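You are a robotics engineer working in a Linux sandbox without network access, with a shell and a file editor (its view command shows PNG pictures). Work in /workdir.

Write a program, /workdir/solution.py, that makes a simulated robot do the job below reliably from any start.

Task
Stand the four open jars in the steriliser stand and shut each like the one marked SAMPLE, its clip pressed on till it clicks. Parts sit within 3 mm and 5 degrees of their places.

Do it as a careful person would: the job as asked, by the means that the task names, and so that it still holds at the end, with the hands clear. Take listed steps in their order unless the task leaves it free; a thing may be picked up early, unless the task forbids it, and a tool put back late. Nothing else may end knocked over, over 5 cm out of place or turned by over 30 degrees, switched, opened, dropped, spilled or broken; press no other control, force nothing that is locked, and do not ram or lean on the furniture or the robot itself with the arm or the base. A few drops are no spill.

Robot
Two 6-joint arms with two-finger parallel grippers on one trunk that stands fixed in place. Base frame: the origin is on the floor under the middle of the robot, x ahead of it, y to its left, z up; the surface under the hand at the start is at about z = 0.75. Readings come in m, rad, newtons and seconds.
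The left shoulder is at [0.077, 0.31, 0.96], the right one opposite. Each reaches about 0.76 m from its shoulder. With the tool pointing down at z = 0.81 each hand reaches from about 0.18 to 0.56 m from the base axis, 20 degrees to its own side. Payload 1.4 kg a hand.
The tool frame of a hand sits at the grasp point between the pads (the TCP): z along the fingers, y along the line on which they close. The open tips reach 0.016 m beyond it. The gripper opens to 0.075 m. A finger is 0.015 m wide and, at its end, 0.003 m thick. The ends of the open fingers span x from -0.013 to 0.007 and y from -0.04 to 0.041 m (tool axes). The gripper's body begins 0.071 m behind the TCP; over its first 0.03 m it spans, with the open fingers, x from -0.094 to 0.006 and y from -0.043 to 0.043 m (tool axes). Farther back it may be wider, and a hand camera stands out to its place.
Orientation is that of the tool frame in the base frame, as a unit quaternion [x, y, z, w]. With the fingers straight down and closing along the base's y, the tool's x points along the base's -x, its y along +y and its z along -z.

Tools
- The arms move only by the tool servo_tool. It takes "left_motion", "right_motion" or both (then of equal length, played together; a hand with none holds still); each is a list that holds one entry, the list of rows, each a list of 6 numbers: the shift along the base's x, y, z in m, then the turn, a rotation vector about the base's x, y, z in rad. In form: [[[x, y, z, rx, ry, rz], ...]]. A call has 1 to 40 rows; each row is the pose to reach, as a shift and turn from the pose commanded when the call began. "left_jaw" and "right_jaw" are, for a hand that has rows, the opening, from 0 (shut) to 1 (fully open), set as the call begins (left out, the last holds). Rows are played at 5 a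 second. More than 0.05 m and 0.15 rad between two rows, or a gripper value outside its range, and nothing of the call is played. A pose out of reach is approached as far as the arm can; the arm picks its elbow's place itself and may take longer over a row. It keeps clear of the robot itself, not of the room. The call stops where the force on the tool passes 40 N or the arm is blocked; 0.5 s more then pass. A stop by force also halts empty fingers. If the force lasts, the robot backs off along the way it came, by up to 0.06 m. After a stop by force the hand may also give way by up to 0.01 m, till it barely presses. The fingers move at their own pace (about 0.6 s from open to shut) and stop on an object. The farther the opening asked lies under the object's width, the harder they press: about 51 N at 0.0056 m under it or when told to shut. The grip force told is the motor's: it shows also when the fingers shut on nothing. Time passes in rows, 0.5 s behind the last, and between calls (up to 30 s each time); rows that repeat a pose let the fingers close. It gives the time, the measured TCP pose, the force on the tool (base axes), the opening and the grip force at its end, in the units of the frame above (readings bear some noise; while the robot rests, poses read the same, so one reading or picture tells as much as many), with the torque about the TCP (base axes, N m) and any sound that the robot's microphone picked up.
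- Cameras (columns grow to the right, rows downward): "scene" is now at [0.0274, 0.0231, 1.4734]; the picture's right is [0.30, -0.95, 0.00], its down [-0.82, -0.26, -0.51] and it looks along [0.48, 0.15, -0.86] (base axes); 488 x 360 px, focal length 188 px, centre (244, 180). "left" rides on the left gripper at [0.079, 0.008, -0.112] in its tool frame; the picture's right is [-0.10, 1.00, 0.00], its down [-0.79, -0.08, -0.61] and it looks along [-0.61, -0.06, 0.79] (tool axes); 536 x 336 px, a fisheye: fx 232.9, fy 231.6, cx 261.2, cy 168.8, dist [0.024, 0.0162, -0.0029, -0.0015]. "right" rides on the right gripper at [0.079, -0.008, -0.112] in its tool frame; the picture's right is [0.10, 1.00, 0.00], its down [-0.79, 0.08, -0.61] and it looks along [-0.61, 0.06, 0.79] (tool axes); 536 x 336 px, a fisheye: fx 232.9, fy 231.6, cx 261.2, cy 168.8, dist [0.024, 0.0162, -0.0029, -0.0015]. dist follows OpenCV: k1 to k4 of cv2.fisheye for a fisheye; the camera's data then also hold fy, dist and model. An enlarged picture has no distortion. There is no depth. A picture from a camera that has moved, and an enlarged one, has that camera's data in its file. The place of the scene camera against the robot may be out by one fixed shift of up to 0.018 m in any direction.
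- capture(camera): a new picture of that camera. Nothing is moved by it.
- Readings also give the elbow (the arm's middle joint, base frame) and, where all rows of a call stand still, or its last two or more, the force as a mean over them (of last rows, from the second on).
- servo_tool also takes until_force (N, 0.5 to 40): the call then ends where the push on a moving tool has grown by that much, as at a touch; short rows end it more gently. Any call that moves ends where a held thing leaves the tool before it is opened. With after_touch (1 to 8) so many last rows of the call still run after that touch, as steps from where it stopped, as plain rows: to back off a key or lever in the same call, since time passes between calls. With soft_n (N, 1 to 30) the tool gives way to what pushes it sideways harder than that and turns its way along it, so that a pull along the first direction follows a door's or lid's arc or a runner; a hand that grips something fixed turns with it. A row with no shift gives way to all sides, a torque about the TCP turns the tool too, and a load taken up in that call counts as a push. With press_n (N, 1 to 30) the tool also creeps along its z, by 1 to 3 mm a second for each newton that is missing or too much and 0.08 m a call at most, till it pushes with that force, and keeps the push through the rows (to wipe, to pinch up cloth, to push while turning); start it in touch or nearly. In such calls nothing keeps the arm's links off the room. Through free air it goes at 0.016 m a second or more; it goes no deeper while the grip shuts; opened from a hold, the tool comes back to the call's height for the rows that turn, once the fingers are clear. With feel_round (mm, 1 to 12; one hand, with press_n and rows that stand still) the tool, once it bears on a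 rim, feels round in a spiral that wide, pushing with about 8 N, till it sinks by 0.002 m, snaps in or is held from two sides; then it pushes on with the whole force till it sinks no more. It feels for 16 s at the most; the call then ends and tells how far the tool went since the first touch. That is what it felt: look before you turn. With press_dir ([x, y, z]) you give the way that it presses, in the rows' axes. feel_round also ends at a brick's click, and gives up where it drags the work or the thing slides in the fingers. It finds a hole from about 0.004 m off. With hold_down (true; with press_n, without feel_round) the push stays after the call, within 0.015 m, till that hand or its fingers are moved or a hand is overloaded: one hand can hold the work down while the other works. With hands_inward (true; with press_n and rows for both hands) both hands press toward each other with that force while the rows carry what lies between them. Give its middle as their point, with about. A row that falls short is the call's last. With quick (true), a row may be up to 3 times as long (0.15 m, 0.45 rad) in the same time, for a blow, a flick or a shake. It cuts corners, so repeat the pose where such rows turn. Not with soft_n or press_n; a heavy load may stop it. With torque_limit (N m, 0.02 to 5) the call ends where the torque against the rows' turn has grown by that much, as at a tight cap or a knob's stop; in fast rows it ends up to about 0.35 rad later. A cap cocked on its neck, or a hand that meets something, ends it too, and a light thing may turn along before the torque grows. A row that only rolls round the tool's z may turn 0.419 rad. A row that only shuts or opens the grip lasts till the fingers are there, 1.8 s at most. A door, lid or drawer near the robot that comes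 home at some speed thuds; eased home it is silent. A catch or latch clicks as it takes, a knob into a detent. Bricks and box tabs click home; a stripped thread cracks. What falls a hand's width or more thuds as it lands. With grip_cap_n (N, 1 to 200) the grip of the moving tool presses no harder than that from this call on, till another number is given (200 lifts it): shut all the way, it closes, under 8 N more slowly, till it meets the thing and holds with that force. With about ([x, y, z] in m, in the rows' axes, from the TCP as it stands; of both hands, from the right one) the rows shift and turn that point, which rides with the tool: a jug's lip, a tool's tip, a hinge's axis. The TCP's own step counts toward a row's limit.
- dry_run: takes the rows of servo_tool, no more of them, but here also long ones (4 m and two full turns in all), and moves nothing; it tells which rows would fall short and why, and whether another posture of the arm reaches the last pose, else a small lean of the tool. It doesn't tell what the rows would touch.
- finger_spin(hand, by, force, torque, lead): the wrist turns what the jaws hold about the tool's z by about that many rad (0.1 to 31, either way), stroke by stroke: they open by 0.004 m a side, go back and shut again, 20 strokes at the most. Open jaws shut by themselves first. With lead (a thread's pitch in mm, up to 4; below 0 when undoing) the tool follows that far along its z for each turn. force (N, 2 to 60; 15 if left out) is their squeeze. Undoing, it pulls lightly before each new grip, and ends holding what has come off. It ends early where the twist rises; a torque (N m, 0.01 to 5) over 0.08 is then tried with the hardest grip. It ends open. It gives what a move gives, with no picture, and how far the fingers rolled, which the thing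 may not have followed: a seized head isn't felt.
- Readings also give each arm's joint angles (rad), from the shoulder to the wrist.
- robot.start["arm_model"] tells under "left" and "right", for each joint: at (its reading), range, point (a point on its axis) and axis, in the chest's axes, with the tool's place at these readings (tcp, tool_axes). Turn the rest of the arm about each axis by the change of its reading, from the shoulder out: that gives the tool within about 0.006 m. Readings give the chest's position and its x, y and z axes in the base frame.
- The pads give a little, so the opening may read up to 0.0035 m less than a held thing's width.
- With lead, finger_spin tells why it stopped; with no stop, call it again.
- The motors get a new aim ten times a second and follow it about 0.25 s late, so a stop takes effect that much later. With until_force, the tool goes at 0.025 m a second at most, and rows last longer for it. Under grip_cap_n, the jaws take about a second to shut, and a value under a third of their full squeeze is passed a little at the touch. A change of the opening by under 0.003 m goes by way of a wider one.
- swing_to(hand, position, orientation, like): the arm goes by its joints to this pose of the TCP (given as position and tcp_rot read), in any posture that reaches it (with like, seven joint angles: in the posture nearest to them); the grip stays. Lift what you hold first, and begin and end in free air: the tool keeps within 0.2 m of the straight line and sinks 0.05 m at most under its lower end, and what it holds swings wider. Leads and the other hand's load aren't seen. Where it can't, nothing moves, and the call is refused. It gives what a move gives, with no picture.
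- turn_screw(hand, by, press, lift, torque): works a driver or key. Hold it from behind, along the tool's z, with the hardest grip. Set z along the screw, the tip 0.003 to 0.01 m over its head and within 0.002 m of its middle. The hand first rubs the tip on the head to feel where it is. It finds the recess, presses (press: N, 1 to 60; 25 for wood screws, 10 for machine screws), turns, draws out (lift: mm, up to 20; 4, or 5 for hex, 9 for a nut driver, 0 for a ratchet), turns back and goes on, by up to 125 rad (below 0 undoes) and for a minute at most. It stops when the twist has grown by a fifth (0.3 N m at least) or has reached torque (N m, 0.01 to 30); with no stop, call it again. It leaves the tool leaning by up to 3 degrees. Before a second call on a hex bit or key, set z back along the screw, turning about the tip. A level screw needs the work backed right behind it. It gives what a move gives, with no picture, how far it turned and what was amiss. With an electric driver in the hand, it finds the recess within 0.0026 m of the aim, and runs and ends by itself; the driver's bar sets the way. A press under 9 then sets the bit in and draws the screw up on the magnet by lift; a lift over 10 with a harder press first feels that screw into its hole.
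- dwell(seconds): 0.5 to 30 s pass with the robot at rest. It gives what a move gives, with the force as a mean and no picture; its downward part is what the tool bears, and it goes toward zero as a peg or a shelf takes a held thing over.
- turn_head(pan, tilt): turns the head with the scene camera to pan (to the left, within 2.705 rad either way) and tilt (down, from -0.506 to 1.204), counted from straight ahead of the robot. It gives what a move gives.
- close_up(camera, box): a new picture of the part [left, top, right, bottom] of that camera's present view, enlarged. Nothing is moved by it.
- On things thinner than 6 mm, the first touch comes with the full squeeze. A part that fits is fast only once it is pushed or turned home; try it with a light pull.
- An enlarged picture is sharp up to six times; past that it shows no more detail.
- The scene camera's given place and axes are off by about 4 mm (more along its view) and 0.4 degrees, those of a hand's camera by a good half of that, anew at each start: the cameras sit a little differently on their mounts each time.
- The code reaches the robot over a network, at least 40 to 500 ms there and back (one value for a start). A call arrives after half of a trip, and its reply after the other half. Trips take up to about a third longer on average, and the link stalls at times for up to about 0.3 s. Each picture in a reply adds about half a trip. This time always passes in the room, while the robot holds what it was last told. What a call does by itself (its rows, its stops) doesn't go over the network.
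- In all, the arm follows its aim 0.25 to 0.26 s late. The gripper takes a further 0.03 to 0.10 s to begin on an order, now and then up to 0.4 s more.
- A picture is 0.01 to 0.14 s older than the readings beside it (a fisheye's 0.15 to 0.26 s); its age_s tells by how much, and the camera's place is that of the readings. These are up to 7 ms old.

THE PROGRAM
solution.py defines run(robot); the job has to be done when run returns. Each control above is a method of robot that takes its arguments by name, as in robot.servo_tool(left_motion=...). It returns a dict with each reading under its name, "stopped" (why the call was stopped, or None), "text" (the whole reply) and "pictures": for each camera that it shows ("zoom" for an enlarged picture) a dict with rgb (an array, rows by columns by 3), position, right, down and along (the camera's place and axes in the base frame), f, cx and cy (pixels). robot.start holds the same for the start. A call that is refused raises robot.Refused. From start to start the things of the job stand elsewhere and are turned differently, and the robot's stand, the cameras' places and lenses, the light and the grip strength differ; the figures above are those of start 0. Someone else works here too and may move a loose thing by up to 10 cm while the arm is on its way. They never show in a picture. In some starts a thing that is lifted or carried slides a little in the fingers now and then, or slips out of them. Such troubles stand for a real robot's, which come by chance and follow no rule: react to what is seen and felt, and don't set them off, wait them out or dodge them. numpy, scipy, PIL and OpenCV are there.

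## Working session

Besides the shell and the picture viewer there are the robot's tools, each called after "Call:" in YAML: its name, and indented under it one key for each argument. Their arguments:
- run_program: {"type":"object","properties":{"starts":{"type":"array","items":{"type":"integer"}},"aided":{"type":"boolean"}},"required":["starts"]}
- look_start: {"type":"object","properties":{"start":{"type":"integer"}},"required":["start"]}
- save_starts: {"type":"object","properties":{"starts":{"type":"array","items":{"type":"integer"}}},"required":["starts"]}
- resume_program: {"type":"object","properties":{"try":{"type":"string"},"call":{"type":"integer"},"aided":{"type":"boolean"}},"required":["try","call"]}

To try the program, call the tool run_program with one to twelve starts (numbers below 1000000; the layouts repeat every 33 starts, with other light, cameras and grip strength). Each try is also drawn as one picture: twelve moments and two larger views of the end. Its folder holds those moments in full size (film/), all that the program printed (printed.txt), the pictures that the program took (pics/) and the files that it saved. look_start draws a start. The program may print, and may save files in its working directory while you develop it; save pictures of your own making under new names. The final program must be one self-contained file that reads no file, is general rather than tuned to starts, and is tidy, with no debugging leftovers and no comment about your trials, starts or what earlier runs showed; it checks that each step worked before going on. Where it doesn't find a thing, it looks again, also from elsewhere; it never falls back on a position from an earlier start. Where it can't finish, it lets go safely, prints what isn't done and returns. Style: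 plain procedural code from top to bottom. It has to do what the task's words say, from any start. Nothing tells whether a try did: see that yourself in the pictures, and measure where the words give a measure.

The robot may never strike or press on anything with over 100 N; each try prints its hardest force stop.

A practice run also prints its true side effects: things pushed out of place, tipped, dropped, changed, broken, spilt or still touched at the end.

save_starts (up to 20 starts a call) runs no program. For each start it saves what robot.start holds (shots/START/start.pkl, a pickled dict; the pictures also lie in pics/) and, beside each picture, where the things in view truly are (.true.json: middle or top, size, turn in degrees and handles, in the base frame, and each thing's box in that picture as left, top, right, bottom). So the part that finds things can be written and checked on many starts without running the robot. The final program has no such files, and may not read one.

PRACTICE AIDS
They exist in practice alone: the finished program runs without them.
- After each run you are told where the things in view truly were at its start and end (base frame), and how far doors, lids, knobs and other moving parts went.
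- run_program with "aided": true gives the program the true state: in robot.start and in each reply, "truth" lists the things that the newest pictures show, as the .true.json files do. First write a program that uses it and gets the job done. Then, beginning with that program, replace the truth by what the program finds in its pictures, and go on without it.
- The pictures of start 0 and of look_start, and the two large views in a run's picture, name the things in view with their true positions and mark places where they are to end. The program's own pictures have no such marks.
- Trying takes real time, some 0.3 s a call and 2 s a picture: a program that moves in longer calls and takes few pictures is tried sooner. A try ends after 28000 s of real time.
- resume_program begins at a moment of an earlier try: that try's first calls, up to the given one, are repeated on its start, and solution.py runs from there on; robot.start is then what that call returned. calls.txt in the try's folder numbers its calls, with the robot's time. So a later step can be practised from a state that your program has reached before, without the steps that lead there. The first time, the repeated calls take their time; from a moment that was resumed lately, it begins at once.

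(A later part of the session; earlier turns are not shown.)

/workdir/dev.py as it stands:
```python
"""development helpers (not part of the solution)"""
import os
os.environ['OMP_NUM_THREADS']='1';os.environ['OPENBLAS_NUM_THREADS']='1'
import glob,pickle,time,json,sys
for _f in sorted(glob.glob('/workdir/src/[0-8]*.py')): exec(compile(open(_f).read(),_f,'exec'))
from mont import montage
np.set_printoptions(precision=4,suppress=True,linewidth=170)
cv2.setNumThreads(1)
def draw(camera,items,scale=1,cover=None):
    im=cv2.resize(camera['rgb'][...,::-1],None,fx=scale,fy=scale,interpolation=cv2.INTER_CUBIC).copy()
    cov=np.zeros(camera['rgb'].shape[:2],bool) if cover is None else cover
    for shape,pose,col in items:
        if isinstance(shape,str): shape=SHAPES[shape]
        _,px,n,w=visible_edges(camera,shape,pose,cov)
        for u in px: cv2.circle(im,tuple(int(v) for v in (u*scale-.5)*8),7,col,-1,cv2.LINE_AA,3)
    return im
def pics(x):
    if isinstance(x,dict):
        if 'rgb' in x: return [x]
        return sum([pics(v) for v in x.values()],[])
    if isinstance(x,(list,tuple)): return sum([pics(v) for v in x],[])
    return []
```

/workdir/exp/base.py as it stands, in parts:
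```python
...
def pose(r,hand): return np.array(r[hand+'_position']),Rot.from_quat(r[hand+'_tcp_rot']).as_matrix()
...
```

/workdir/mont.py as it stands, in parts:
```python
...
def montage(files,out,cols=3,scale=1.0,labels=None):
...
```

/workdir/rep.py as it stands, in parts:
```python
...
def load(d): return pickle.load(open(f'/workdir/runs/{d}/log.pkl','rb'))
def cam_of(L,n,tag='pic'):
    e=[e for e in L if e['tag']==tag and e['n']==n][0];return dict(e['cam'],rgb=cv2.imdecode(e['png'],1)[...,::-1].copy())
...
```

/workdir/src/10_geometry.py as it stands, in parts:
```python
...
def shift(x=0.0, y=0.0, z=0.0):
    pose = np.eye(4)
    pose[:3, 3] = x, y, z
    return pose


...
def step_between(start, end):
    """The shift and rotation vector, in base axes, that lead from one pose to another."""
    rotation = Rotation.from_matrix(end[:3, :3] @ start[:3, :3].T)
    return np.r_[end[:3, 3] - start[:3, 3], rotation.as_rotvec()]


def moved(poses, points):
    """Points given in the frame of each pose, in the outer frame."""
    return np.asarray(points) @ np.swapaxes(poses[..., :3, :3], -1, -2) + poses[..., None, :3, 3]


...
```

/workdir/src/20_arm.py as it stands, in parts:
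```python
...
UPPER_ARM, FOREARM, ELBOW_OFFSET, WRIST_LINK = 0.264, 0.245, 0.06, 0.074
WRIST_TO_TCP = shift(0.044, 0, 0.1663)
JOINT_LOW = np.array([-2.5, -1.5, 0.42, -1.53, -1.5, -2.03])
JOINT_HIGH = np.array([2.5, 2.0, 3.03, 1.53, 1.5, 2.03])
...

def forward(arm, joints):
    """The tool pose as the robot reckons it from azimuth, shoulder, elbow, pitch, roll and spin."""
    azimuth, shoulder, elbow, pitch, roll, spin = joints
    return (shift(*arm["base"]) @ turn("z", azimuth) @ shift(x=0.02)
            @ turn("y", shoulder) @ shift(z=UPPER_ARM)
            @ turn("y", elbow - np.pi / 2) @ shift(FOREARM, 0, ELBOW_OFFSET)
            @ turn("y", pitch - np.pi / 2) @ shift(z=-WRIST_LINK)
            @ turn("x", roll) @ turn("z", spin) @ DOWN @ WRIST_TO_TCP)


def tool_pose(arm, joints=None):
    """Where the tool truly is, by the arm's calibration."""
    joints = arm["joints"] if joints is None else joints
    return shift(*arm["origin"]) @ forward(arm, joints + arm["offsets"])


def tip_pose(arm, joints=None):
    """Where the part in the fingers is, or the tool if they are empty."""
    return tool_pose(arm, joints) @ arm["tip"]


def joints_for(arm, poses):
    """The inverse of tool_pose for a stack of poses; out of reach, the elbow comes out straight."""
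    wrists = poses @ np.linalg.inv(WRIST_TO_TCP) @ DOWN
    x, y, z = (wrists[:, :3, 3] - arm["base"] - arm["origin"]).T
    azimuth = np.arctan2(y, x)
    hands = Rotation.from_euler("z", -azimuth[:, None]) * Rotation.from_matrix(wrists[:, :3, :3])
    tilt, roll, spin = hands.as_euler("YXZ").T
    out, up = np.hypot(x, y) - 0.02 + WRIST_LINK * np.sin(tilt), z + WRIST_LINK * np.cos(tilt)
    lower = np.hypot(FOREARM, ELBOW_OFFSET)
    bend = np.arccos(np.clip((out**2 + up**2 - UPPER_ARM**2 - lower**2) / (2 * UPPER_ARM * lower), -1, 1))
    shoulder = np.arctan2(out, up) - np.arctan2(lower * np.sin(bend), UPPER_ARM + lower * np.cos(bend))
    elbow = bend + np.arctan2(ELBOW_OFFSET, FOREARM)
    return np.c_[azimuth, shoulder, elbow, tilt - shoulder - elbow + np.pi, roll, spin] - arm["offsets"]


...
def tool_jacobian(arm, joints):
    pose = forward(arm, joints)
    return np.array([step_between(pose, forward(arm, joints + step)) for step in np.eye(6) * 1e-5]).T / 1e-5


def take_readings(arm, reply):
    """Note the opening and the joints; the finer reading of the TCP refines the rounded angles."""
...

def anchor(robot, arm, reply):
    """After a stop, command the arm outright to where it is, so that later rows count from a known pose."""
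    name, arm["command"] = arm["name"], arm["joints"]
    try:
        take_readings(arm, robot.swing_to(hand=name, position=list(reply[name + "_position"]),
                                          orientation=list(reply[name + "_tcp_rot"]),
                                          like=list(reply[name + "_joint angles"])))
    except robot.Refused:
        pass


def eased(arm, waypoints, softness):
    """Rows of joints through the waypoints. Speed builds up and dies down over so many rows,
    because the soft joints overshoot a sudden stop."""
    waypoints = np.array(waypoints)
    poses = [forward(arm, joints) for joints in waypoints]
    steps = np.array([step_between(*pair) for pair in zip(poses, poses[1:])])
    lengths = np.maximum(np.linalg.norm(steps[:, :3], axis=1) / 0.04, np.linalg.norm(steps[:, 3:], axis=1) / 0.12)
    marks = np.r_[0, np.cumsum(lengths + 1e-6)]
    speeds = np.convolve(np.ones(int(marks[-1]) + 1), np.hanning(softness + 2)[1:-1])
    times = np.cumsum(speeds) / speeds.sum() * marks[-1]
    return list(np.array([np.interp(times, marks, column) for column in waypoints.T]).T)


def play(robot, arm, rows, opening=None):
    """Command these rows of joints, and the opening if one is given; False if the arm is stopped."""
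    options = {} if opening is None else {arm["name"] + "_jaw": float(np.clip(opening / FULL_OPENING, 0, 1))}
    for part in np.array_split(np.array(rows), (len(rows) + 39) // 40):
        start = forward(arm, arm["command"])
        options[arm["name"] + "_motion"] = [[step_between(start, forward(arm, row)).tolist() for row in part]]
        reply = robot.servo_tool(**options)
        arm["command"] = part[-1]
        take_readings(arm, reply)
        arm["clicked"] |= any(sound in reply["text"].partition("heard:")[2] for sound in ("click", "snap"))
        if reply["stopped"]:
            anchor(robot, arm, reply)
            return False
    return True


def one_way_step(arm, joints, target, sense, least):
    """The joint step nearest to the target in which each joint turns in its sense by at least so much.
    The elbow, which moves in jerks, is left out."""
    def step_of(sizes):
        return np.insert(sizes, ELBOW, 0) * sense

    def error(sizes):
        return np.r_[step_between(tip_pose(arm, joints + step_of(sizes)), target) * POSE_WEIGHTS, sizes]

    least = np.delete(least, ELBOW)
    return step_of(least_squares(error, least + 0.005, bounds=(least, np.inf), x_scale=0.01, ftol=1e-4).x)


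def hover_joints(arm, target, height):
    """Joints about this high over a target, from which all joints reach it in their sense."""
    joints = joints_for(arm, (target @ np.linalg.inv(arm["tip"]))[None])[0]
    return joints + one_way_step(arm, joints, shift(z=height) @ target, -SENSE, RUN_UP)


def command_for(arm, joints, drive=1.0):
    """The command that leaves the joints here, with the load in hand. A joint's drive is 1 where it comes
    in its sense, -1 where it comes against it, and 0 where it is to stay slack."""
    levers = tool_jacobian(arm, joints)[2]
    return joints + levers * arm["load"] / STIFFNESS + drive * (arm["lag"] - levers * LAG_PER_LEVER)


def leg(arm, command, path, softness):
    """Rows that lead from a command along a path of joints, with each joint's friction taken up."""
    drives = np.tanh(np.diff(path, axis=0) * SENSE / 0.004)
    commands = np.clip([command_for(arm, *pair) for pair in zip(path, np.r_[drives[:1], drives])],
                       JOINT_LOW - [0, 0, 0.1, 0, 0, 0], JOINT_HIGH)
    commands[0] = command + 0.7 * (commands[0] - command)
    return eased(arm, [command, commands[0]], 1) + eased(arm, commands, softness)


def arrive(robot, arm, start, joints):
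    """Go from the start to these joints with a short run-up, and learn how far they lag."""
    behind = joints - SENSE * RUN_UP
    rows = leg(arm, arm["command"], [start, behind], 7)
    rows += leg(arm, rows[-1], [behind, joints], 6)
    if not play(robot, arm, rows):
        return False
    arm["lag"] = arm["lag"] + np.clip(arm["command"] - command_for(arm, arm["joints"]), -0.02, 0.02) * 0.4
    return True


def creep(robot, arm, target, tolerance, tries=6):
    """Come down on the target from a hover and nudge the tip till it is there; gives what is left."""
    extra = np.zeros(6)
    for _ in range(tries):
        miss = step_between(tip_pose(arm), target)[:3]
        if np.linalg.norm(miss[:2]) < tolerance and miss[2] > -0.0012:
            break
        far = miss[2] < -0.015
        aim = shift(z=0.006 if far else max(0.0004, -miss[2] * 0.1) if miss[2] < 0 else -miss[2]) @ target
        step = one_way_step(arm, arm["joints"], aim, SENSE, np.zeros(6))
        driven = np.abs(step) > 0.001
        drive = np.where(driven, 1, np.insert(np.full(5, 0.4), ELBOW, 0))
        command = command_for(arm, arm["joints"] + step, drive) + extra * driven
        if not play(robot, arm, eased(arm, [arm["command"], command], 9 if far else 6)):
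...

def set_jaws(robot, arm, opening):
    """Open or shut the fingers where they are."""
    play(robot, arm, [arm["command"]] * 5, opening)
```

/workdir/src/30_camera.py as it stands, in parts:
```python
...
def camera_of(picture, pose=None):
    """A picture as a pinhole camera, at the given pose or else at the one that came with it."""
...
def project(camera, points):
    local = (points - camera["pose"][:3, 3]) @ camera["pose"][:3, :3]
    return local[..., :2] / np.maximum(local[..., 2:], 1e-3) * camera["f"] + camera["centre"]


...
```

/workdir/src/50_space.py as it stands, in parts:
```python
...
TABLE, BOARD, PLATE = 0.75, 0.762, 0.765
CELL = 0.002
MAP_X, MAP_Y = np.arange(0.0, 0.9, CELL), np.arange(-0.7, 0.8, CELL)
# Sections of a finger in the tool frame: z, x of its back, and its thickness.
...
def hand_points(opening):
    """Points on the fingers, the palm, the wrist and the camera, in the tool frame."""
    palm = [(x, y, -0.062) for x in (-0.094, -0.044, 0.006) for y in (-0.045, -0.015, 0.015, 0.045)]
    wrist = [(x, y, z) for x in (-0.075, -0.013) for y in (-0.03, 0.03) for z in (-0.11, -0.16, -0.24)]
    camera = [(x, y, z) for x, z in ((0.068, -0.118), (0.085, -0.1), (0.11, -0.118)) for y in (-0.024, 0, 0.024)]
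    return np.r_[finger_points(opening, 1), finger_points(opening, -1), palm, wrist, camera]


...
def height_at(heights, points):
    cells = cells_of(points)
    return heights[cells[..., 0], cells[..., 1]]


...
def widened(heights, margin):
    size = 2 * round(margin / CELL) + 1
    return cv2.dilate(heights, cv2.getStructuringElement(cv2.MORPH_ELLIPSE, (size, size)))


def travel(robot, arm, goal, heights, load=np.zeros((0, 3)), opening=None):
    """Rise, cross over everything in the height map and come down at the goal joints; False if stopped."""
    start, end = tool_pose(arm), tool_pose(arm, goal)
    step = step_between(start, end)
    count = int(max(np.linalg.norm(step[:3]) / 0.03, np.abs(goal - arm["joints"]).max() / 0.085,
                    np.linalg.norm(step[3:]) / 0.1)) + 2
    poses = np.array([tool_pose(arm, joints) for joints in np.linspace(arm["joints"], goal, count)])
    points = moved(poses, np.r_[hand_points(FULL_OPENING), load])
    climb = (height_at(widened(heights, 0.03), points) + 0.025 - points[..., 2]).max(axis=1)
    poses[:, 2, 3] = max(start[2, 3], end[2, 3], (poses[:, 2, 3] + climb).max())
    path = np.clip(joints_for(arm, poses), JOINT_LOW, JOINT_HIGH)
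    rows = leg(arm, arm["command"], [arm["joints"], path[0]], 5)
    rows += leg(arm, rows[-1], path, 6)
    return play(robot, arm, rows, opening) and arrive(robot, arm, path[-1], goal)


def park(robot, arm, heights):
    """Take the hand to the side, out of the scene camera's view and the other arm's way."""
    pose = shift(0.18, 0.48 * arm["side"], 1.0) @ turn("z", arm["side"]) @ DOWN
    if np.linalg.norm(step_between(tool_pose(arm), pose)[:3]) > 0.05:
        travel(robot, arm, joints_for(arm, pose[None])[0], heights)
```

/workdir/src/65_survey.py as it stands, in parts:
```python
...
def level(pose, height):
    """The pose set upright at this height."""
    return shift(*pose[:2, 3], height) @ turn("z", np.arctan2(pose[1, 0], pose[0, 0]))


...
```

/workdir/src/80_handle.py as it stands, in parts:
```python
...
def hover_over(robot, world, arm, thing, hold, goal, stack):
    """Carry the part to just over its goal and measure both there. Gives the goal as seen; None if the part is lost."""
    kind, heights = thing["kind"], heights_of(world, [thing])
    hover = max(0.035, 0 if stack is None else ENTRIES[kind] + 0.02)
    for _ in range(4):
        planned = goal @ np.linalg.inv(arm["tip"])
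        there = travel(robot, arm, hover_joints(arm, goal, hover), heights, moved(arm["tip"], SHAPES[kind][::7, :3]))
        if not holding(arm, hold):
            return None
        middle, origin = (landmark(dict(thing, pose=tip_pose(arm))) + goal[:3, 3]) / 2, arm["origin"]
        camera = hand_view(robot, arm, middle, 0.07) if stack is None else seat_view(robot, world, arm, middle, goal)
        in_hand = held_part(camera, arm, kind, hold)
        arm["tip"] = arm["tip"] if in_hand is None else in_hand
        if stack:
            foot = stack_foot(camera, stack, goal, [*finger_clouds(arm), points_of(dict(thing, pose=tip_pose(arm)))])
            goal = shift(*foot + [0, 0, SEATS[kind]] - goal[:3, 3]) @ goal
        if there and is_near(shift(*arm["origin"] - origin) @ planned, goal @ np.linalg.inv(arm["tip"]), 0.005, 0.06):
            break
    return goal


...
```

```bash
cd /workdir && python3 - <<'E'
p='src/20_arm.py';s=open(p).read()
a=s.index('JOINT_LOW =');b=s.index('def forward(')
s=s[:a]+'''JOINT_LOW = np.array([-2.5, -1.5, 0.56, -1.5, -1.5, -2.03])
JOINT_HIGH = np.array([2.5, 2.0, 3.0, 1.5, 1.5, 2.03])
SHOULDER, ELBOW, PITCH = 1, 2, 3
# With an elbow straighter than this, friction reads as a great force when the hand moves out or in.
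STRETCHED = 0.86
FULL_OPENING = 0.075
# Every joint ends a move turning the same way, so that its friction lag and backlash stay the same.
SENSE = np.array([1, 1, 1, -1, -1, 1])
RUN_UP = np.array([0.012, 0.02, 0.02, 0.025, 0.02, 0.02])
# How far the command turns back before a joint does, and how that and its lag grow with the hand's lever.
BAND = np.array([0.016, 0.011, 0.02, 0.044, 0.038, 0.03])
BAND_PER_LEVER = np.array([0, 0.124, 0.1, 0, 0, 0])
LAG_PER_LEVER = np.array([0, 0.042, 0, 0, 0, 0])
STIFFNESS = np.array([35.0, 55.0, 45.0, 15.0, 10.0, 10.0])
POSE_WEIGHTS = np.array([1, 1, 1, 0.05, 0.05, 0.03]) * 1000


def new_arms(start):
    arms = []
    for name, side in (("left", 1), ("right", -1)):
        arm = {"name": name, "side": side, "both": arms, "base": np.array([0.06, 0.3 * side, 0.96]),
               "origin": np.zeros(3), "offsets": np.zeros(6), "lens": start["pictures"][name],
               "lag": np.array([0.008, 0.007, 0.013, -0.022, -0.019, 0.015]),
               "load": 0.0, "tip": np.eye(4), "clicked": False, "misses": []}
        take_readings(arm, start)
        arm["command"] = arm["joints"]
        arm["mount"] = np.linalg.inv(forward(arm, arm["joints"])) @ camera_of(arm["lens"])["pose"]
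        arms.append(arm)
    return arms


'''+s[b:]
s=s.replace('''def joints_for(arm, poses):
    """The inverse of tool_pose for a stack of poses; out of reach, the elbow comes out straight."""''','''def joints_for(arm, poses, straightest=0.3):
    """The inverse of tool_pose for a stack of poses; one that needs a straighter elbow is drawn in level."""''')
s=s.replace('''    lower = np.hypot(FOREARM, ELBOW_OFFSET)
''','''    lower, crook = np.hypot(FOREARM, ELBOW_OFFSET), np.arctan2(ELBOW_OFFSET, FOREARM)
    farthest = UPPER_ARM**2 + lower**2 + 2 * UPPER_ARM * lower * np.cos(straightest - crook)
    out = np.minimum(out, np.sqrt(np.maximum(farthest - up**2, 0)))
''')
s=s.replace('''    elbow = bend + np.arctan2(ELBOW_OFFSET, FOREARM)
''','''    elbow = bend + crook
''')
a=s.index('def anchor(');b=s.index('def eased(')
s=s[:a]+'''def anchor(robot, arm, reply):
    """Command the arm outright to where it is, so that later rows count from a known pose."""
    name, arm["command"] = arm["name"], arm["joints"]
    try:
        take_readings(arm, robot.swing_to(hand=name, position=list(reply[name + "_position"]),
                                          orientation=list(reply[name + "_tcp_rot"]),
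                                          like=list(reply[name + "_joint angles"])))
    except robot.Refused:
        pass


'''+s[b:]
s=s.replace('''    waypoints = np.array(waypoints)
    poses =''','''    waypoints = np.concatenate([np.linspace(*pair, int(np.abs(pair[1] - pair[0]).max() / 0.1) + 1, endpoint=False)
                                for pair in zip(waypoints, waypoints[1:])] + [waypoints[-1:]])
    poses =''')
s=s.replace('''        if reply["stopped"]:
            anchor(robot, arm, reply)
            return False
''','''        if reply["stopped"]:
            for each in arm["both"]:
                take_readings(each, reply)
                each["command"] = each["joints"]
            return False
        if np.abs(arm["command"] - arm["joints"]).max() > 0.13 and arm["load"] >= 0:
            anchor(robot, arm, reply)
            return False
''')
s=s.replace('False if the arm is stopped.','False if the arm doesn\'t get there.\n    A stop leaves both arms commanded to where they are.')
a=s.index('def command_for(');b=s.index('def set_jaws(')
s=s[:a]+'''def command_for(arm, joints, drive=1.0):
    """The command that leaves the joints here, with the load in hand. A joint's drive is 1 where it comes
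    in its sense, -1 where it comes against it, and 0 where it is to stay slack."""
    levers = -tool_jacobian(arm, joints)[2]
    lag = arm["lag"] + levers * (LAG_PER_LEVER - arm["load"] / STIFFNESS)
    return joints + lag - SENSE * (BAND + np.abs(levers) * BAND_PER_LEVER) * (1 - drive) / 2


def leg(arm, command, path, softness):
    """Rows that lead from a command along a path of joints, with each joint's friction taken up."""
    drives = np.tanh(np.diff(path, axis=0) * SENSE / 0.004)
    commands = np.array([command_for(arm, *pair) for pair in zip(path, np.r_[drives[:1], drives])])
    commands[0] = command + 0.7 * (commands[0] - command)
    return eased(arm, [command, commands[0]], 1) + eased(arm, commands, softness)


def legs_between(arm, start, end):
    """Rows from one place to another; at full stretch, the joint that lifts the hand turns before the other."""
    change = (end - start)[[SHOULDER, ELBOW]]
    if min(start[ELBOW], end[ELBOW]) > STRETCHED - 0.06 or change.prod() > 0:
        return leg(arm, arm["command"], [start, end], 7)
    corner = start.copy()
    corner[[SHOULDER, ELBOW]] += np.minimum(change, 0)
    corner[PITCH] = min(corner[PITCH] - change.min(), JOINT_HIGH[PITCH])
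    rows = leg(arm, arm["command"], [start, corner], 6)
    return rows + leg(arm, rows[-1], [corner, end], 7)


def arrive(robot, arm, joints):
    """Go to these joints with a short run-up, and learn how far they lag."""
    behind = joints - SENSE * RUN_UP
    rows = legs_between(arm, arm["joints"], behind)
    if not play(robot, arm, rows + leg(arm, rows[-1], [behind, joints], 6)):
        return False
    arm["lag"] = arm["lag"] + np.clip(arm["command"] - command_for(arm, arm["joints"]), -0.02, 0.02) * 0.4
    return True


def creep(robot, arm, target, aside, above=0.0012, tries=6):
    """Come down on the target from a hover and nudge the tip till it is no farther aside of it or above it
    than this. Gives the way that is left; None if the arm is stopped."""
    extra = np.zeros(6)
    for _ in range(tries):
        miss = step_between(tip_pose(arm), target)[:3]
        if np.linalg.norm(miss[:2]) < aside and -miss[2] < above:
            break
        far, low = miss[2] < -0.02, -miss[2] < above
        aim = shift(z=0.009 if far else -miss[2] if low else above / 3) @ target
        step = one_way_step(arm, arm["joints"], aim, SENSE, np.zeros(6), [SHOULDER, ELBOW] if low else [ELBOW])
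        driven = np.abs(step) > 0.001
        if not driven.any():
            break
        drive = np.where(driven, 1, np.insert(np.full(5, 0.4), ELBOW, 0))
        command = command_for(arm, arm["joints"] + step, drive) + extra * driven
        if not play(robot, arm, eased(arm, [arm["command"], command], 9 if far else 6)):
            return None
        extra[driven] = np.clip(command - command_for(arm, arm["joints"]), -0.02, 0.02)[driven]
    return step_between(tip_pose(arm), target)[:3]


def rise(robot, arm, height):
    """Go straight up."""
    step = one_way_step(arm, arm["joints"], shift(z=height) @ tip_pose(arm), -SENSE, np.zeros(6))
    play(robot, arm, leg(arm, arm["command"], [arm["joints"], arm["joints"] + step], 6))


'''+s[b:]
a=s.index('def one_way_step(');b=s.index('def hover_joints(')
s=s[:a]+'''def one_way_step(arm, joints, target, sense, least, still=(ELBOW,)):
    """The joint step nearest to the target in which each joint turns in its sense by at least so much.
    Some stay still, above all the elbow, which moves in jerks."""
    turns, least = np.delete(np.diag(sense), still, axis=0), np.delete(least, still)

    def error(sizes):
        return np.r_[step_between(tip_pose(arm, joints + sizes @ turns), target) * POSE_WEIGHTS, sizes]

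    return least_squares(error, least + 0.005, bounds=(least, np.inf), x_scale=0.01, ftol=1e-4).x @ turns


'''+s[b:]
open(p,'w').write(s)

p='src/50_space.py';s=open(p).read()
a=s.index('def travel(');b=s.index('def park(')
s=s[:a]+'''def travel(robot, arm, goal, heights, load=np.zeros((0, 3)), opening=None):
    """Rise, cross over everything in the height map and come down at the goal joints; False if that fails."""
    line = np.linspace(arm["joints"], goal, int(np.abs(goal - arm["joints"]).max() / 0.05) + 2)
    poses = np.array([tool_pose(arm, joints) for joints in line])
    points = moved(poses, np.r_[hand_points(FULL_OPENING), load])
    climb = (height_at(widened(heights, 0.034), points) + CLEARANCE - points[..., 2]).max(axis=1)
    poses[:, 2, 3] = np.maximum(poses[:, 2, 3], (poses[:, 2, 3] + climb).max())
    path = np.clip(joints_for(arm, poses, STRETCHED), JOINT_LOW, JOINT_HIGH)
    if np.abs(path[0] - arm["joints"]).max() > 0.01 and not play(robot, arm, legs_between(arm, arm["joints"], path[0])):
        return False
    return play(robot, arm, leg(arm, arm["command"], path, 6), opening) and arrive(robot, arm, goal)


'''+s[b:]
s=s.replace('CELL = 0.002\n','CELL, CLEARANCE = 0.002, 0.035\n')
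s=s.replace('''    if np.linalg.norm(step_between(tool_pose(arm), pose)[:3]) > 0.05:
        travel(''','''    for _ in range(4):
        if np.linalg.norm(step_between(tool_pose(arm), pose)[:3]) < 0.05:
            break
        travel(''')
open(p,'w').write(s)
E
cat > t28.py <<'E'
# clip model check on hand pictures
from rep import *
items=[]
for d in('019_start2','019_start3','019_start18','019_start7','019_start5'):
    L=load(d);seen=set()
    for f in L:
        if f['tag']=='fit' and f['kind']=='clip' and f['support']>.55 and f['pic'] not in seen and f['by']=='refit':
            seen.add(f['pic']);items.append((d,f['pic']))
print(items)
ims=[]
for d,n in items[:1]+items[-5:]:
    L=load(d);c=cam_of(L,n);f=[e for e in L if e['tag']=='fit' and e['pic']==n and e['kind']=='clip'][0];c['pose']=f['campose']
    im=draw(c,[('clip',f['pose'],(0,255,0))],scale=2);u=(project(c,moved(f['pose'],[[0,0,.022]])[0])*2).astype(int)
    ims.append(np.ascontiguousarray(cv2.getRectSubPix(im,(620,460),(float(u[0]),float(u[1])))[::-1,::-1]))
montage(ims,'pics/m.png',3,1,[str(i) for i in items[:1]+items[-5:]])
E
python3 t28.py
```

```text
[('019_start2', 521), ('019_start2', 546), ('019_start2', 558), ('019_start2', 583), ('019_start2', 595), ('019_start2', 620), ('019_start2', 632), ('019_start2', 659), ('019_start2', 671), ('019_start2', 675), ('019_start2', 703), ('019_start2', 715), ('019_start2', 761), ('019_start2', 781), ('019_start3', 610), ('019_start3', 634), ('019_start3', 646), ('019_start3', 673), ('019_start18', 464), ('019_start18', 491), ('019_start18', 503), ('019_start7', 496), ('019_start5', 430)]
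```

View /workdir/pics/m.png

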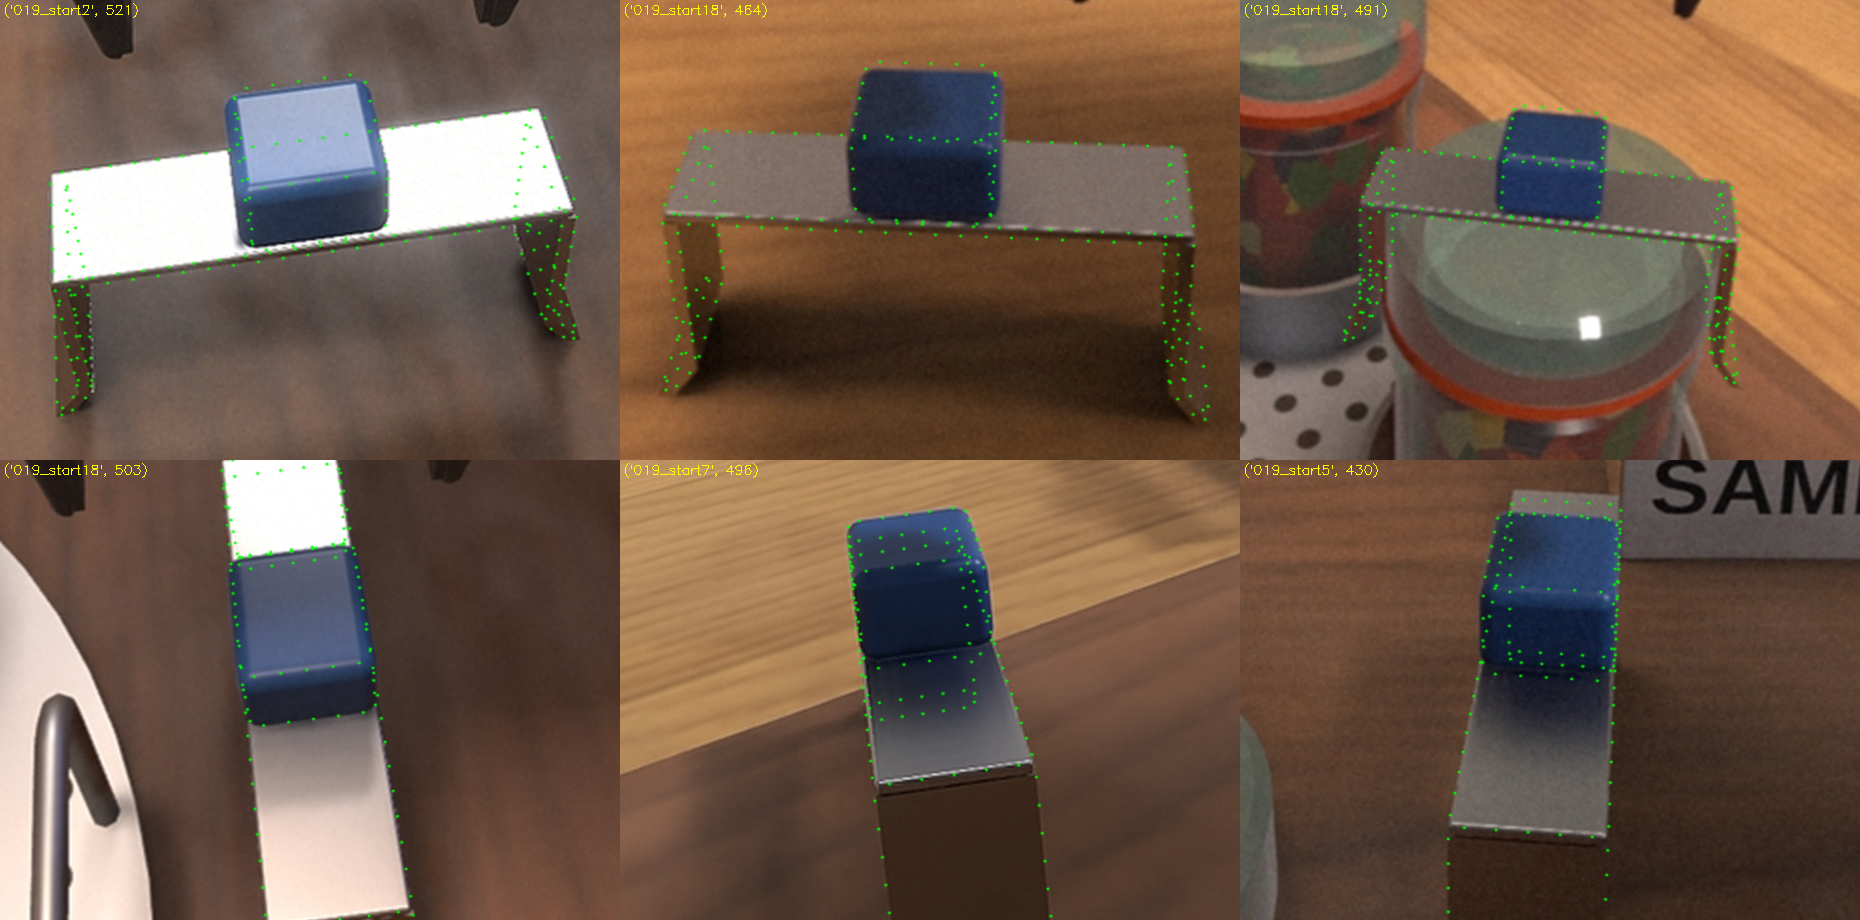

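```bash
cd /workdir && ls && wc -l src/*.py && cat src/10_geometry.py src/20_arm.py
```

```text
build.sh
dev.py
exp
k0.py
lst.py
mkresume.py
mont.py
ortho.py
ov.py
pics
plan.py
rep.py
runs
shots
solution.py
src
start0
t1.py
t10.py
t11.py
t12.py
t13.py
t14.py
t15.py
t16.py
t17.py
t18.py
t19.py
t2.py
t20.py
t21.py
t22.py
t23.py
t24.py
t25.py
t26.py
t27.py
t28.py
t2b.py
t3.py
t4.py
t4b.py
t5.py
t6.py
   60 src/10_geometry.py
  228 src/20_arm.py
   56 src/30_camera.py
  165 src/40_shapes.py
   70 src/50_space.py
  144 src/60_calibration.py
  234 src/65_survey.py
  174 src/70_plan.py
  188 src/80_handle.py
   71 src/90_job.py
 1390 total
"""Stand four jars in the steriliser stand and shut each with a ring, a lid and a clip.

The scene camera finds the parts. Each arm is calibrated on the stand's grid of holes.
The hand cameras measure every part before it is gripped, in the fingers, and once it is put down.
Poses are 4 x 4 matrices in the base frame; lengths are in metres and angles in radians.
"""
import cv2
import numpy as np
from scipy.optimize import least_squares
from scipy.spatial import cKDTree
from scipy.spatial.transform import Rotation

# ---------------------------------------------------------------- poses

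DOWN = np.diag([-1.0, 1.0, -1.0, 1.0])


def shift(x=0.0, y=0.0, z=0.0):
    pose = np.eye(4)
    pose[:3, 3] = x, y, z
    return pose


def turn(axis, angle):
    i, j = {"x": (1, 2), "y": (2, 0), "z": (0, 1)}[axis]
    pose = np.eye(4)
    pose[i, i] = pose[j, j] = np.cos(angle)
    pose[j, i], pose[i, j] = np.sin(angle), -np.sin(angle)
    return pose


def as_pose(steps):
    """The poses of 6-vectors that hold a shift and a rotation vector."""
    steps = np.array(steps, float)
    poses = np.tile(np.eye(4), steps.shape[:-1] + (1, 1))
    poses[..., :3, :3] = Rotation.from_rotvec(steps[..., 3:]).as_matrix()
    poses[..., :3, 3] = steps[..., :3]
    return poses


def step_between(start, end):
    """The shift and rotation vector, in base axes, that lead from one pose to another."""
    rotation = Rotation.from_matrix(end[:3, :3] @ start[:3, :3].T)
    return np.r_[end[:3, 3] - start[:3, 3], rotation.as_rotvec()]


def moved(poses, points):
    """Points given in the frame of each pose, in the outer frame."""
    return np.asarray(points) @ np.swapaxes(poses[..., :3, :3], -1, -2) + poses[..., None, :3, 3]


def upright(pose):
    """The pose turned about its origin by the least angle that makes its z point up."""
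    axis = np.cross(pose[:3, 2], [0, 0, 1])
    angle = np.arccos(np.clip(pose[2, 2], -1, 1))
    result = as_pose(np.r_[pose[:3, 3], axis * angle / (np.linalg.norm(axis) + 1e-12)])
    result[:3, :3] = result[:3, :3] @ pose[:3, :3]
    return result


# ---------------------------------------------------------------- arms

UPPER_ARM, FOREARM, ELBOW_OFFSET, WRIST_LINK = 0.264, 0.245, 0.06, 0.074
WRIST_TO_TCP = shift(0.044, 0, 0.1663)
JOINT_LOW = np.array([-2.5, -1.5, 0.56, -1.5, -1.5, -2.03])
JOINT_HIGH = np.array([2.5, 2.0, 3.0, 1.5, 1.5, 2.03])
SHOULDER, ELBOW, PITCH = 1, 2, 3
# With an elbow straighter than this, friction reads as a great force when the hand moves out or in.
STRETCHED = 0.86
FULL_OPENING = 0.075
# Every joint ends a move turning the same way, so that its friction lag and backlash stay the same.
SENSE = np.array([1, 1, 1, -1, -1, 1])
RUN_UP = np.array([0.012, 0.02, 0.02, 0.025, 0.02, 0.02])
# How far the command turns back before a joint does, and how that and its lag grow with the hand's lever.
BAND = np.array([0.016, 0.011, 0.02, 0.044, 0.038, 0.03])
BAND_PER_LEVER = np.array([0, 0.124, 0.1, 0, 0, 0])
LAG_PER_LEVER = np.array([0, 0.042, 0, 0, 0, 0])
STIFFNESS = np.array([35.0, 55.0, 45.0, 15.0, 10.0, 10.0])
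POSE_WEIGHTS = np.array([1, 1, 1, 0.05, 0.05, 0.03]) * 1000


def new_arms(start):
    arms = []
    for name, side in (("left", 1), ("right", -1)):
        arm = {"name": name, "side": side, "both": arms, "base": np.array([0.06, 0.3 * side, 0.96]),
               "origin": np.zeros(3), "offsets": np.zeros(6), "lens": start["pictures"][name],
               "lag": np.array([0.008, 0.007, 0.013, -0.022, -0.019, 0.015]),
               "load": 0.0, "tip": np.eye(4), "clicked": False, "misses": []}
        take_readings(arm, start)
        arm["command"] = arm["joints"]
        arm["mount"] = np.linalg.inv(forward(arm, arm["joints"])) @ camera_of(arm["lens"])["pose"]
        arms.append(arm)
    return arms


def forward(arm, joints):
    """The tool pose as the robot reckons it from azimuth, shoulder, elbow, pitch, roll and spin."""
    azimuth, shoulder, elbow, pitch, roll, spin = joints
    return (shift(*arm["base"]) @ turn("z", azimuth) @ shift(x=0.02)
            @ turn("y", shoulder) @ shift(z=UPPER_ARM)
            @ turn("y", elbow - np.pi / 2) @ shift(FOREARM, 0, ELBOW_OFFSET)
            @ turn("y", pitch - np.pi / 2) @ shift(z=-WRIST_LINK)
            @ turn("x", roll) @ turn("z", spin) @ DOWN @ WRIST_TO_TCP)


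def tool_pose(arm, joints=None):
    """Where the tool truly is, by the arm's calibration."""
    joints = arm["joints"] if joints is None else joints
    return shift(*arm["origin"]) @ forward(arm, joints + arm["offsets"])


def tip_pose(arm, joints=None):
    """Where the part in the fingers is, or the tool if they are empty."""
    return tool_pose(arm, joints) @ arm["tip"]


def joints_for(arm, poses, straightest=0.3):
    """The inverse of tool_pose for a stack of poses; one that needs a straighter elbow is drawn in level."""
    wrists = poses @ np.linalg.inv(WRIST_TO_TCP) @ DOWN
    x, y, z = (wrists[:, :3, 3] - arm["base"] - arm["origin"]).T
    azimuth = np.arctan2(y, x)
    hands = Rotation.from_euler("z", -azimuth[:, None]) * Rotation.from_matrix(wrists[:, :3, :3])
    tilt, roll, spin = hands.as_euler("YXZ").T
    out, up = np.hypot(x, y) - 0.02 + WRIST_LINK * np.sin(tilt), z + WRIST_LINK * np.cos(tilt)
    lower, crook = np.hypot(FOREARM, ELBOW_OFFSET), np.arctan2(ELBOW_OFFSET, FOREARM)
    farthest = UPPER_ARM**2 + lower**2 + 2 * UPPER_ARM * lower * np.cos(straightest - crook)
    out = np.minimum(out, np.sqrt(np.maximum(farthest - up**2, 0)))
    bend = np.arccos(np.clip((out**2 + up**2 - UPPER_ARM**2 - lower**2) / (2 * UPPER_ARM * lower), -1, 1))
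    shoulder = np.arctan2(out, up) - np.arctan2(lower * np.sin(bend), UPPER_ARM + lower * np.cos(bend))
    elbow = bend + crook
    return np.c_[azimuth, shoulder, elbow, tilt - shoulder - elbow + np.pi, roll, spin] - arm["offsets"]


def room_in_joints(joints):
    return np.minimum(joints - JOINT_LOW, JOINT_HIGH - joints).min(axis=-1)


def tool_jacobian(arm, joints):
    pose = forward(arm, joints)
    return np.array([step_between(pose, forward(arm, joints + step)) for step in np.eye(6) * 1e-5]).T / 1e-5


def take_readings(arm, reply):
    """Note the opening and the joints; the finer reading of the TCP refines the rounded angles."""
    name, side = arm["name"], arm["side"]
    angles = np.delete(reply[name + "_joint angles"], 2)
    joints = (angles - [0, 0, 0, 0, np.pi / 2, 0]) * [-side, 1, 1, 1, side, side]
    rest = reply[name + "_position"] - forward(arm, joints)[:3, 3]
    levers = tool_jacobian(arm, joints)[:3]
    arm["joints"] = joints + levers.T @ np.linalg.solve(levers @ levers.T + 0.005 * np.eye(3), rest)
    arm["opening"] = reply[name + "_gripper_width"]


def anchor(robot, arm, reply):
    """Command the arm outright to where it is, so that later rows count from a known pose."""
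    name, arm["command"] = arm["name"], arm["joints"]
    try:
        take_readings(arm, robot.swing_to(hand=name, position=list(reply[name + "_position"]),
                                          orientation=list(reply[name + "_tcp_rot"]),
                                          like=list(reply[name + "_joint angles"])))
    except robot.Refused:
        pass


def eased(arm, waypoints, softness):
    """Rows of joints through the waypoints. Speed builds up and dies down over so many rows,
    because the soft joints overshoot a sudden stop."""
    waypoints = np.concatenate([np.linspace(*pair, int(np.abs(pair[1] - pair[0]).max() / 0.1) + 1, endpoint=False)
                                for pair in zip(waypoints, waypoints[1:])] + [waypoints[-1:]])
    poses = [forward(arm, joints) for joints in waypoints]
    steps = np.array([step_between(*pair) for pair in zip(poses, poses[1:])])
    lengths = np.maximum(np.linalg.norm(steps[:, :3], axis=1) / 0.04, np.linalg.norm(steps[:, 3:], axis=1) / 0.12)
    marks = np.r_[0, np.cumsum(lengths + 1e-6)]
    speeds = np.convolve(np.ones(int(marks[-1]) + 1), np.hanning(softness + 2)[1:-1])
    times = np.cumsum(speeds) / speeds.sum() * marks[-1]
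    return list(np.array([np.interp(times, marks, column) for column in waypoints.T]).T)


def play(robot, arm, rows, opening=None):
    """Command these rows of joints, and the opening if one is given; False if the arm doesn't get there.
    A stop leaves both arms commanded to where they are."""
    options = {} if opening is None else {arm["name"] + "_jaw": float(np.clip(opening / FULL_OPENING, 0, 1))}
    for part in np.array_split(np.array(rows), (len(rows) + 39) // 40):
        start = forward(arm, arm["command"])
        options[arm["name"] + "_motion"] = [[step_between(start, forward(arm, row)).tolist() for row in part]]
        reply = robot.servo_tool(**options)
        arm["command"] = part[-1]
        take_readings(arm, reply)
        arm["clicked"] |= any(sound in reply["text"].partition("heard:")[2] for sound in ("click", "snap"))
        if reply["stopped"]:
            for each in arm["both"]:
                take_readings(each, reply)
                each["command"] = each["joints"]
            return False
        if np.abs(arm["command"] - arm["joints"]).max() > 0.13 and arm["load"] >= 0:
            anchor(robot, arm, reply)
            return False
    return True


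def one_way_step(arm, joints, target, sense, least, still=(ELBOW,)):
    """The joint step nearest to the target in which each joint turns in its sense by at least so much.
    Some stay still, above all the elbow, which moves in jerks."""
    turns, least = np.delete(np.diag(sense), still, axis=0), np.delete(least, still)

    def error(sizes):
        return np.r_[step_between(tip_pose(arm, joints + sizes @ turns), target) * POSE_WEIGHTS, sizes]

    return least_squares(error, least + 0.005, bounds=(least, np.inf), x_scale=0.01, ftol=1e-4).x @ turns


def hover_joints(arm, target, height):
    """Joints about this high over a target, from which all joints reach it in their sense."""
    joints = joints_for(arm, (target @ np.linalg.inv(arm["tip"]))[None])[0]
    return joints + one_way_step(arm, joints, shift(z=height) @ target, -SENSE, RUN_UP)


def command_for(arm, joints, drive=1.0):
    """The command that leaves the joints here, with the load in hand. A joint's drive is 1 where it comes
    in its sense, -1 where it comes against it, and 0 where it is to stay slack."""
    levers = -tool_jacobian(arm, joints)[2]
    lag = arm["lag"] + levers * (LAG_PER_LEVER - arm["load"] / STIFFNESS)
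    return joints + lag - SENSE * (BAND + np.abs(levers) * BAND_PER_LEVER) * (1 - drive) / 2


def leg(arm, command, path, softness):
    """Rows that lead from a command along a path of joints, with each joint's friction taken up."""
    drives = np.tanh(np.diff(path, axis=0) * SENSE / 0.004)
    commands = np.array([command_for(arm, *pair) for pair in zip(path, np.r_[drives[:1], drives])])
    commands[0] = command + 0.7 * (commands[0] - command)
    return eased(arm, [command, commands[0]], 1) + eased(arm, commands, softness)


def legs_between(arm, start, end):
    """Rows from one place to another; at full stretch, the joint that lifts the hand turns before the other."""
    change = (end - start)[[SHOULDER, ELBOW]]
    if min(start[ELBOW], end[ELBOW]) > STRETCHED - 0.06 or change.prod() > 0:
        return leg(arm, arm["command"], [start, end], 7)
    corner = start.copy()
    corner[[SHOULDER, ELBOW]] += np.minimum(change, 0)
    corner[PITCH] = min(corner[PITCH] - change.min(), JOINT_HIGH[PITCH])
    rows = leg(arm, arm["command"], [start, corner], 6)
    return rows + leg(arm, rows[-1], [corner, end], 7)


def arrive(robot, arm, joints):
    """Go to these joints with a short run-up, and learn how far they lag."""
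    behind = joints - SENSE * RUN_UP
    rows = legs_between(arm, arm["joints"], behind)
    if not play(robot, arm, rows + leg(arm, rows[-1], [behind, joints], 6)):
        return False
    arm["lag"] = arm["lag"] + np.clip(arm["command"] - command_for(arm, arm["joints"]), -0.02, 0.02) * 0.4
    return True


def creep(robot, arm, target, aside, above=0.0012, tries=6):
    """Come down on the target from a hover and nudge the tip till it is no farther aside of it or above it
    than this. Gives the way that is left; None if the arm is stopped."""
    extra = np.zeros(6)
    for _ in range(tries):
        miss = step_between(tip_pose(arm), target)[:3]
        if np.linalg.norm(miss[:2]) < aside and -miss[2] < above:
            break
        far, low = miss[2] < -0.02, -miss[2] < above
        aim = shift(z=0.009 if far else -miss[2] if low else above / 3) @ target
        step = one_way_step(arm, arm["joints"], aim, SENSE, np.zeros(6), [SHOULDER, ELBOW] if low else [ELBOW])
        driven = np.abs(step) > 0.001
        if not driven.any():
            break
        drive = np.where(driven, 1, np.insert(np.full(5, 0.4), ELBOW, 0))
        command = command_for(arm, arm["joints"] + step, drive) + extra * driven
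        if not play(robot, arm, eased(arm, [arm["command"], command], 9 if far else 6)):
            return None
        extra[driven] = np.clip(command - command_for(arm, arm["joints"]), -0.02, 0.02)[driven]
    return step_between(tip_pose(arm), target)[:3]


def rise(robot, arm, height):
    """Go straight up."""
    step = one_way_step(arm, arm["joints"], shift(z=height) @ tip_pose(arm), -SENSE, np.zeros(6))
    play(robot, arm, leg(arm, arm["command"], [arm["joints"], arm["joints"] + step], 6))


def set_jaws(robot, arm, opening):
    """Open or shut the fingers where they are."""
    play(robot, arm, [arm["command"]] * 5, opening)
```

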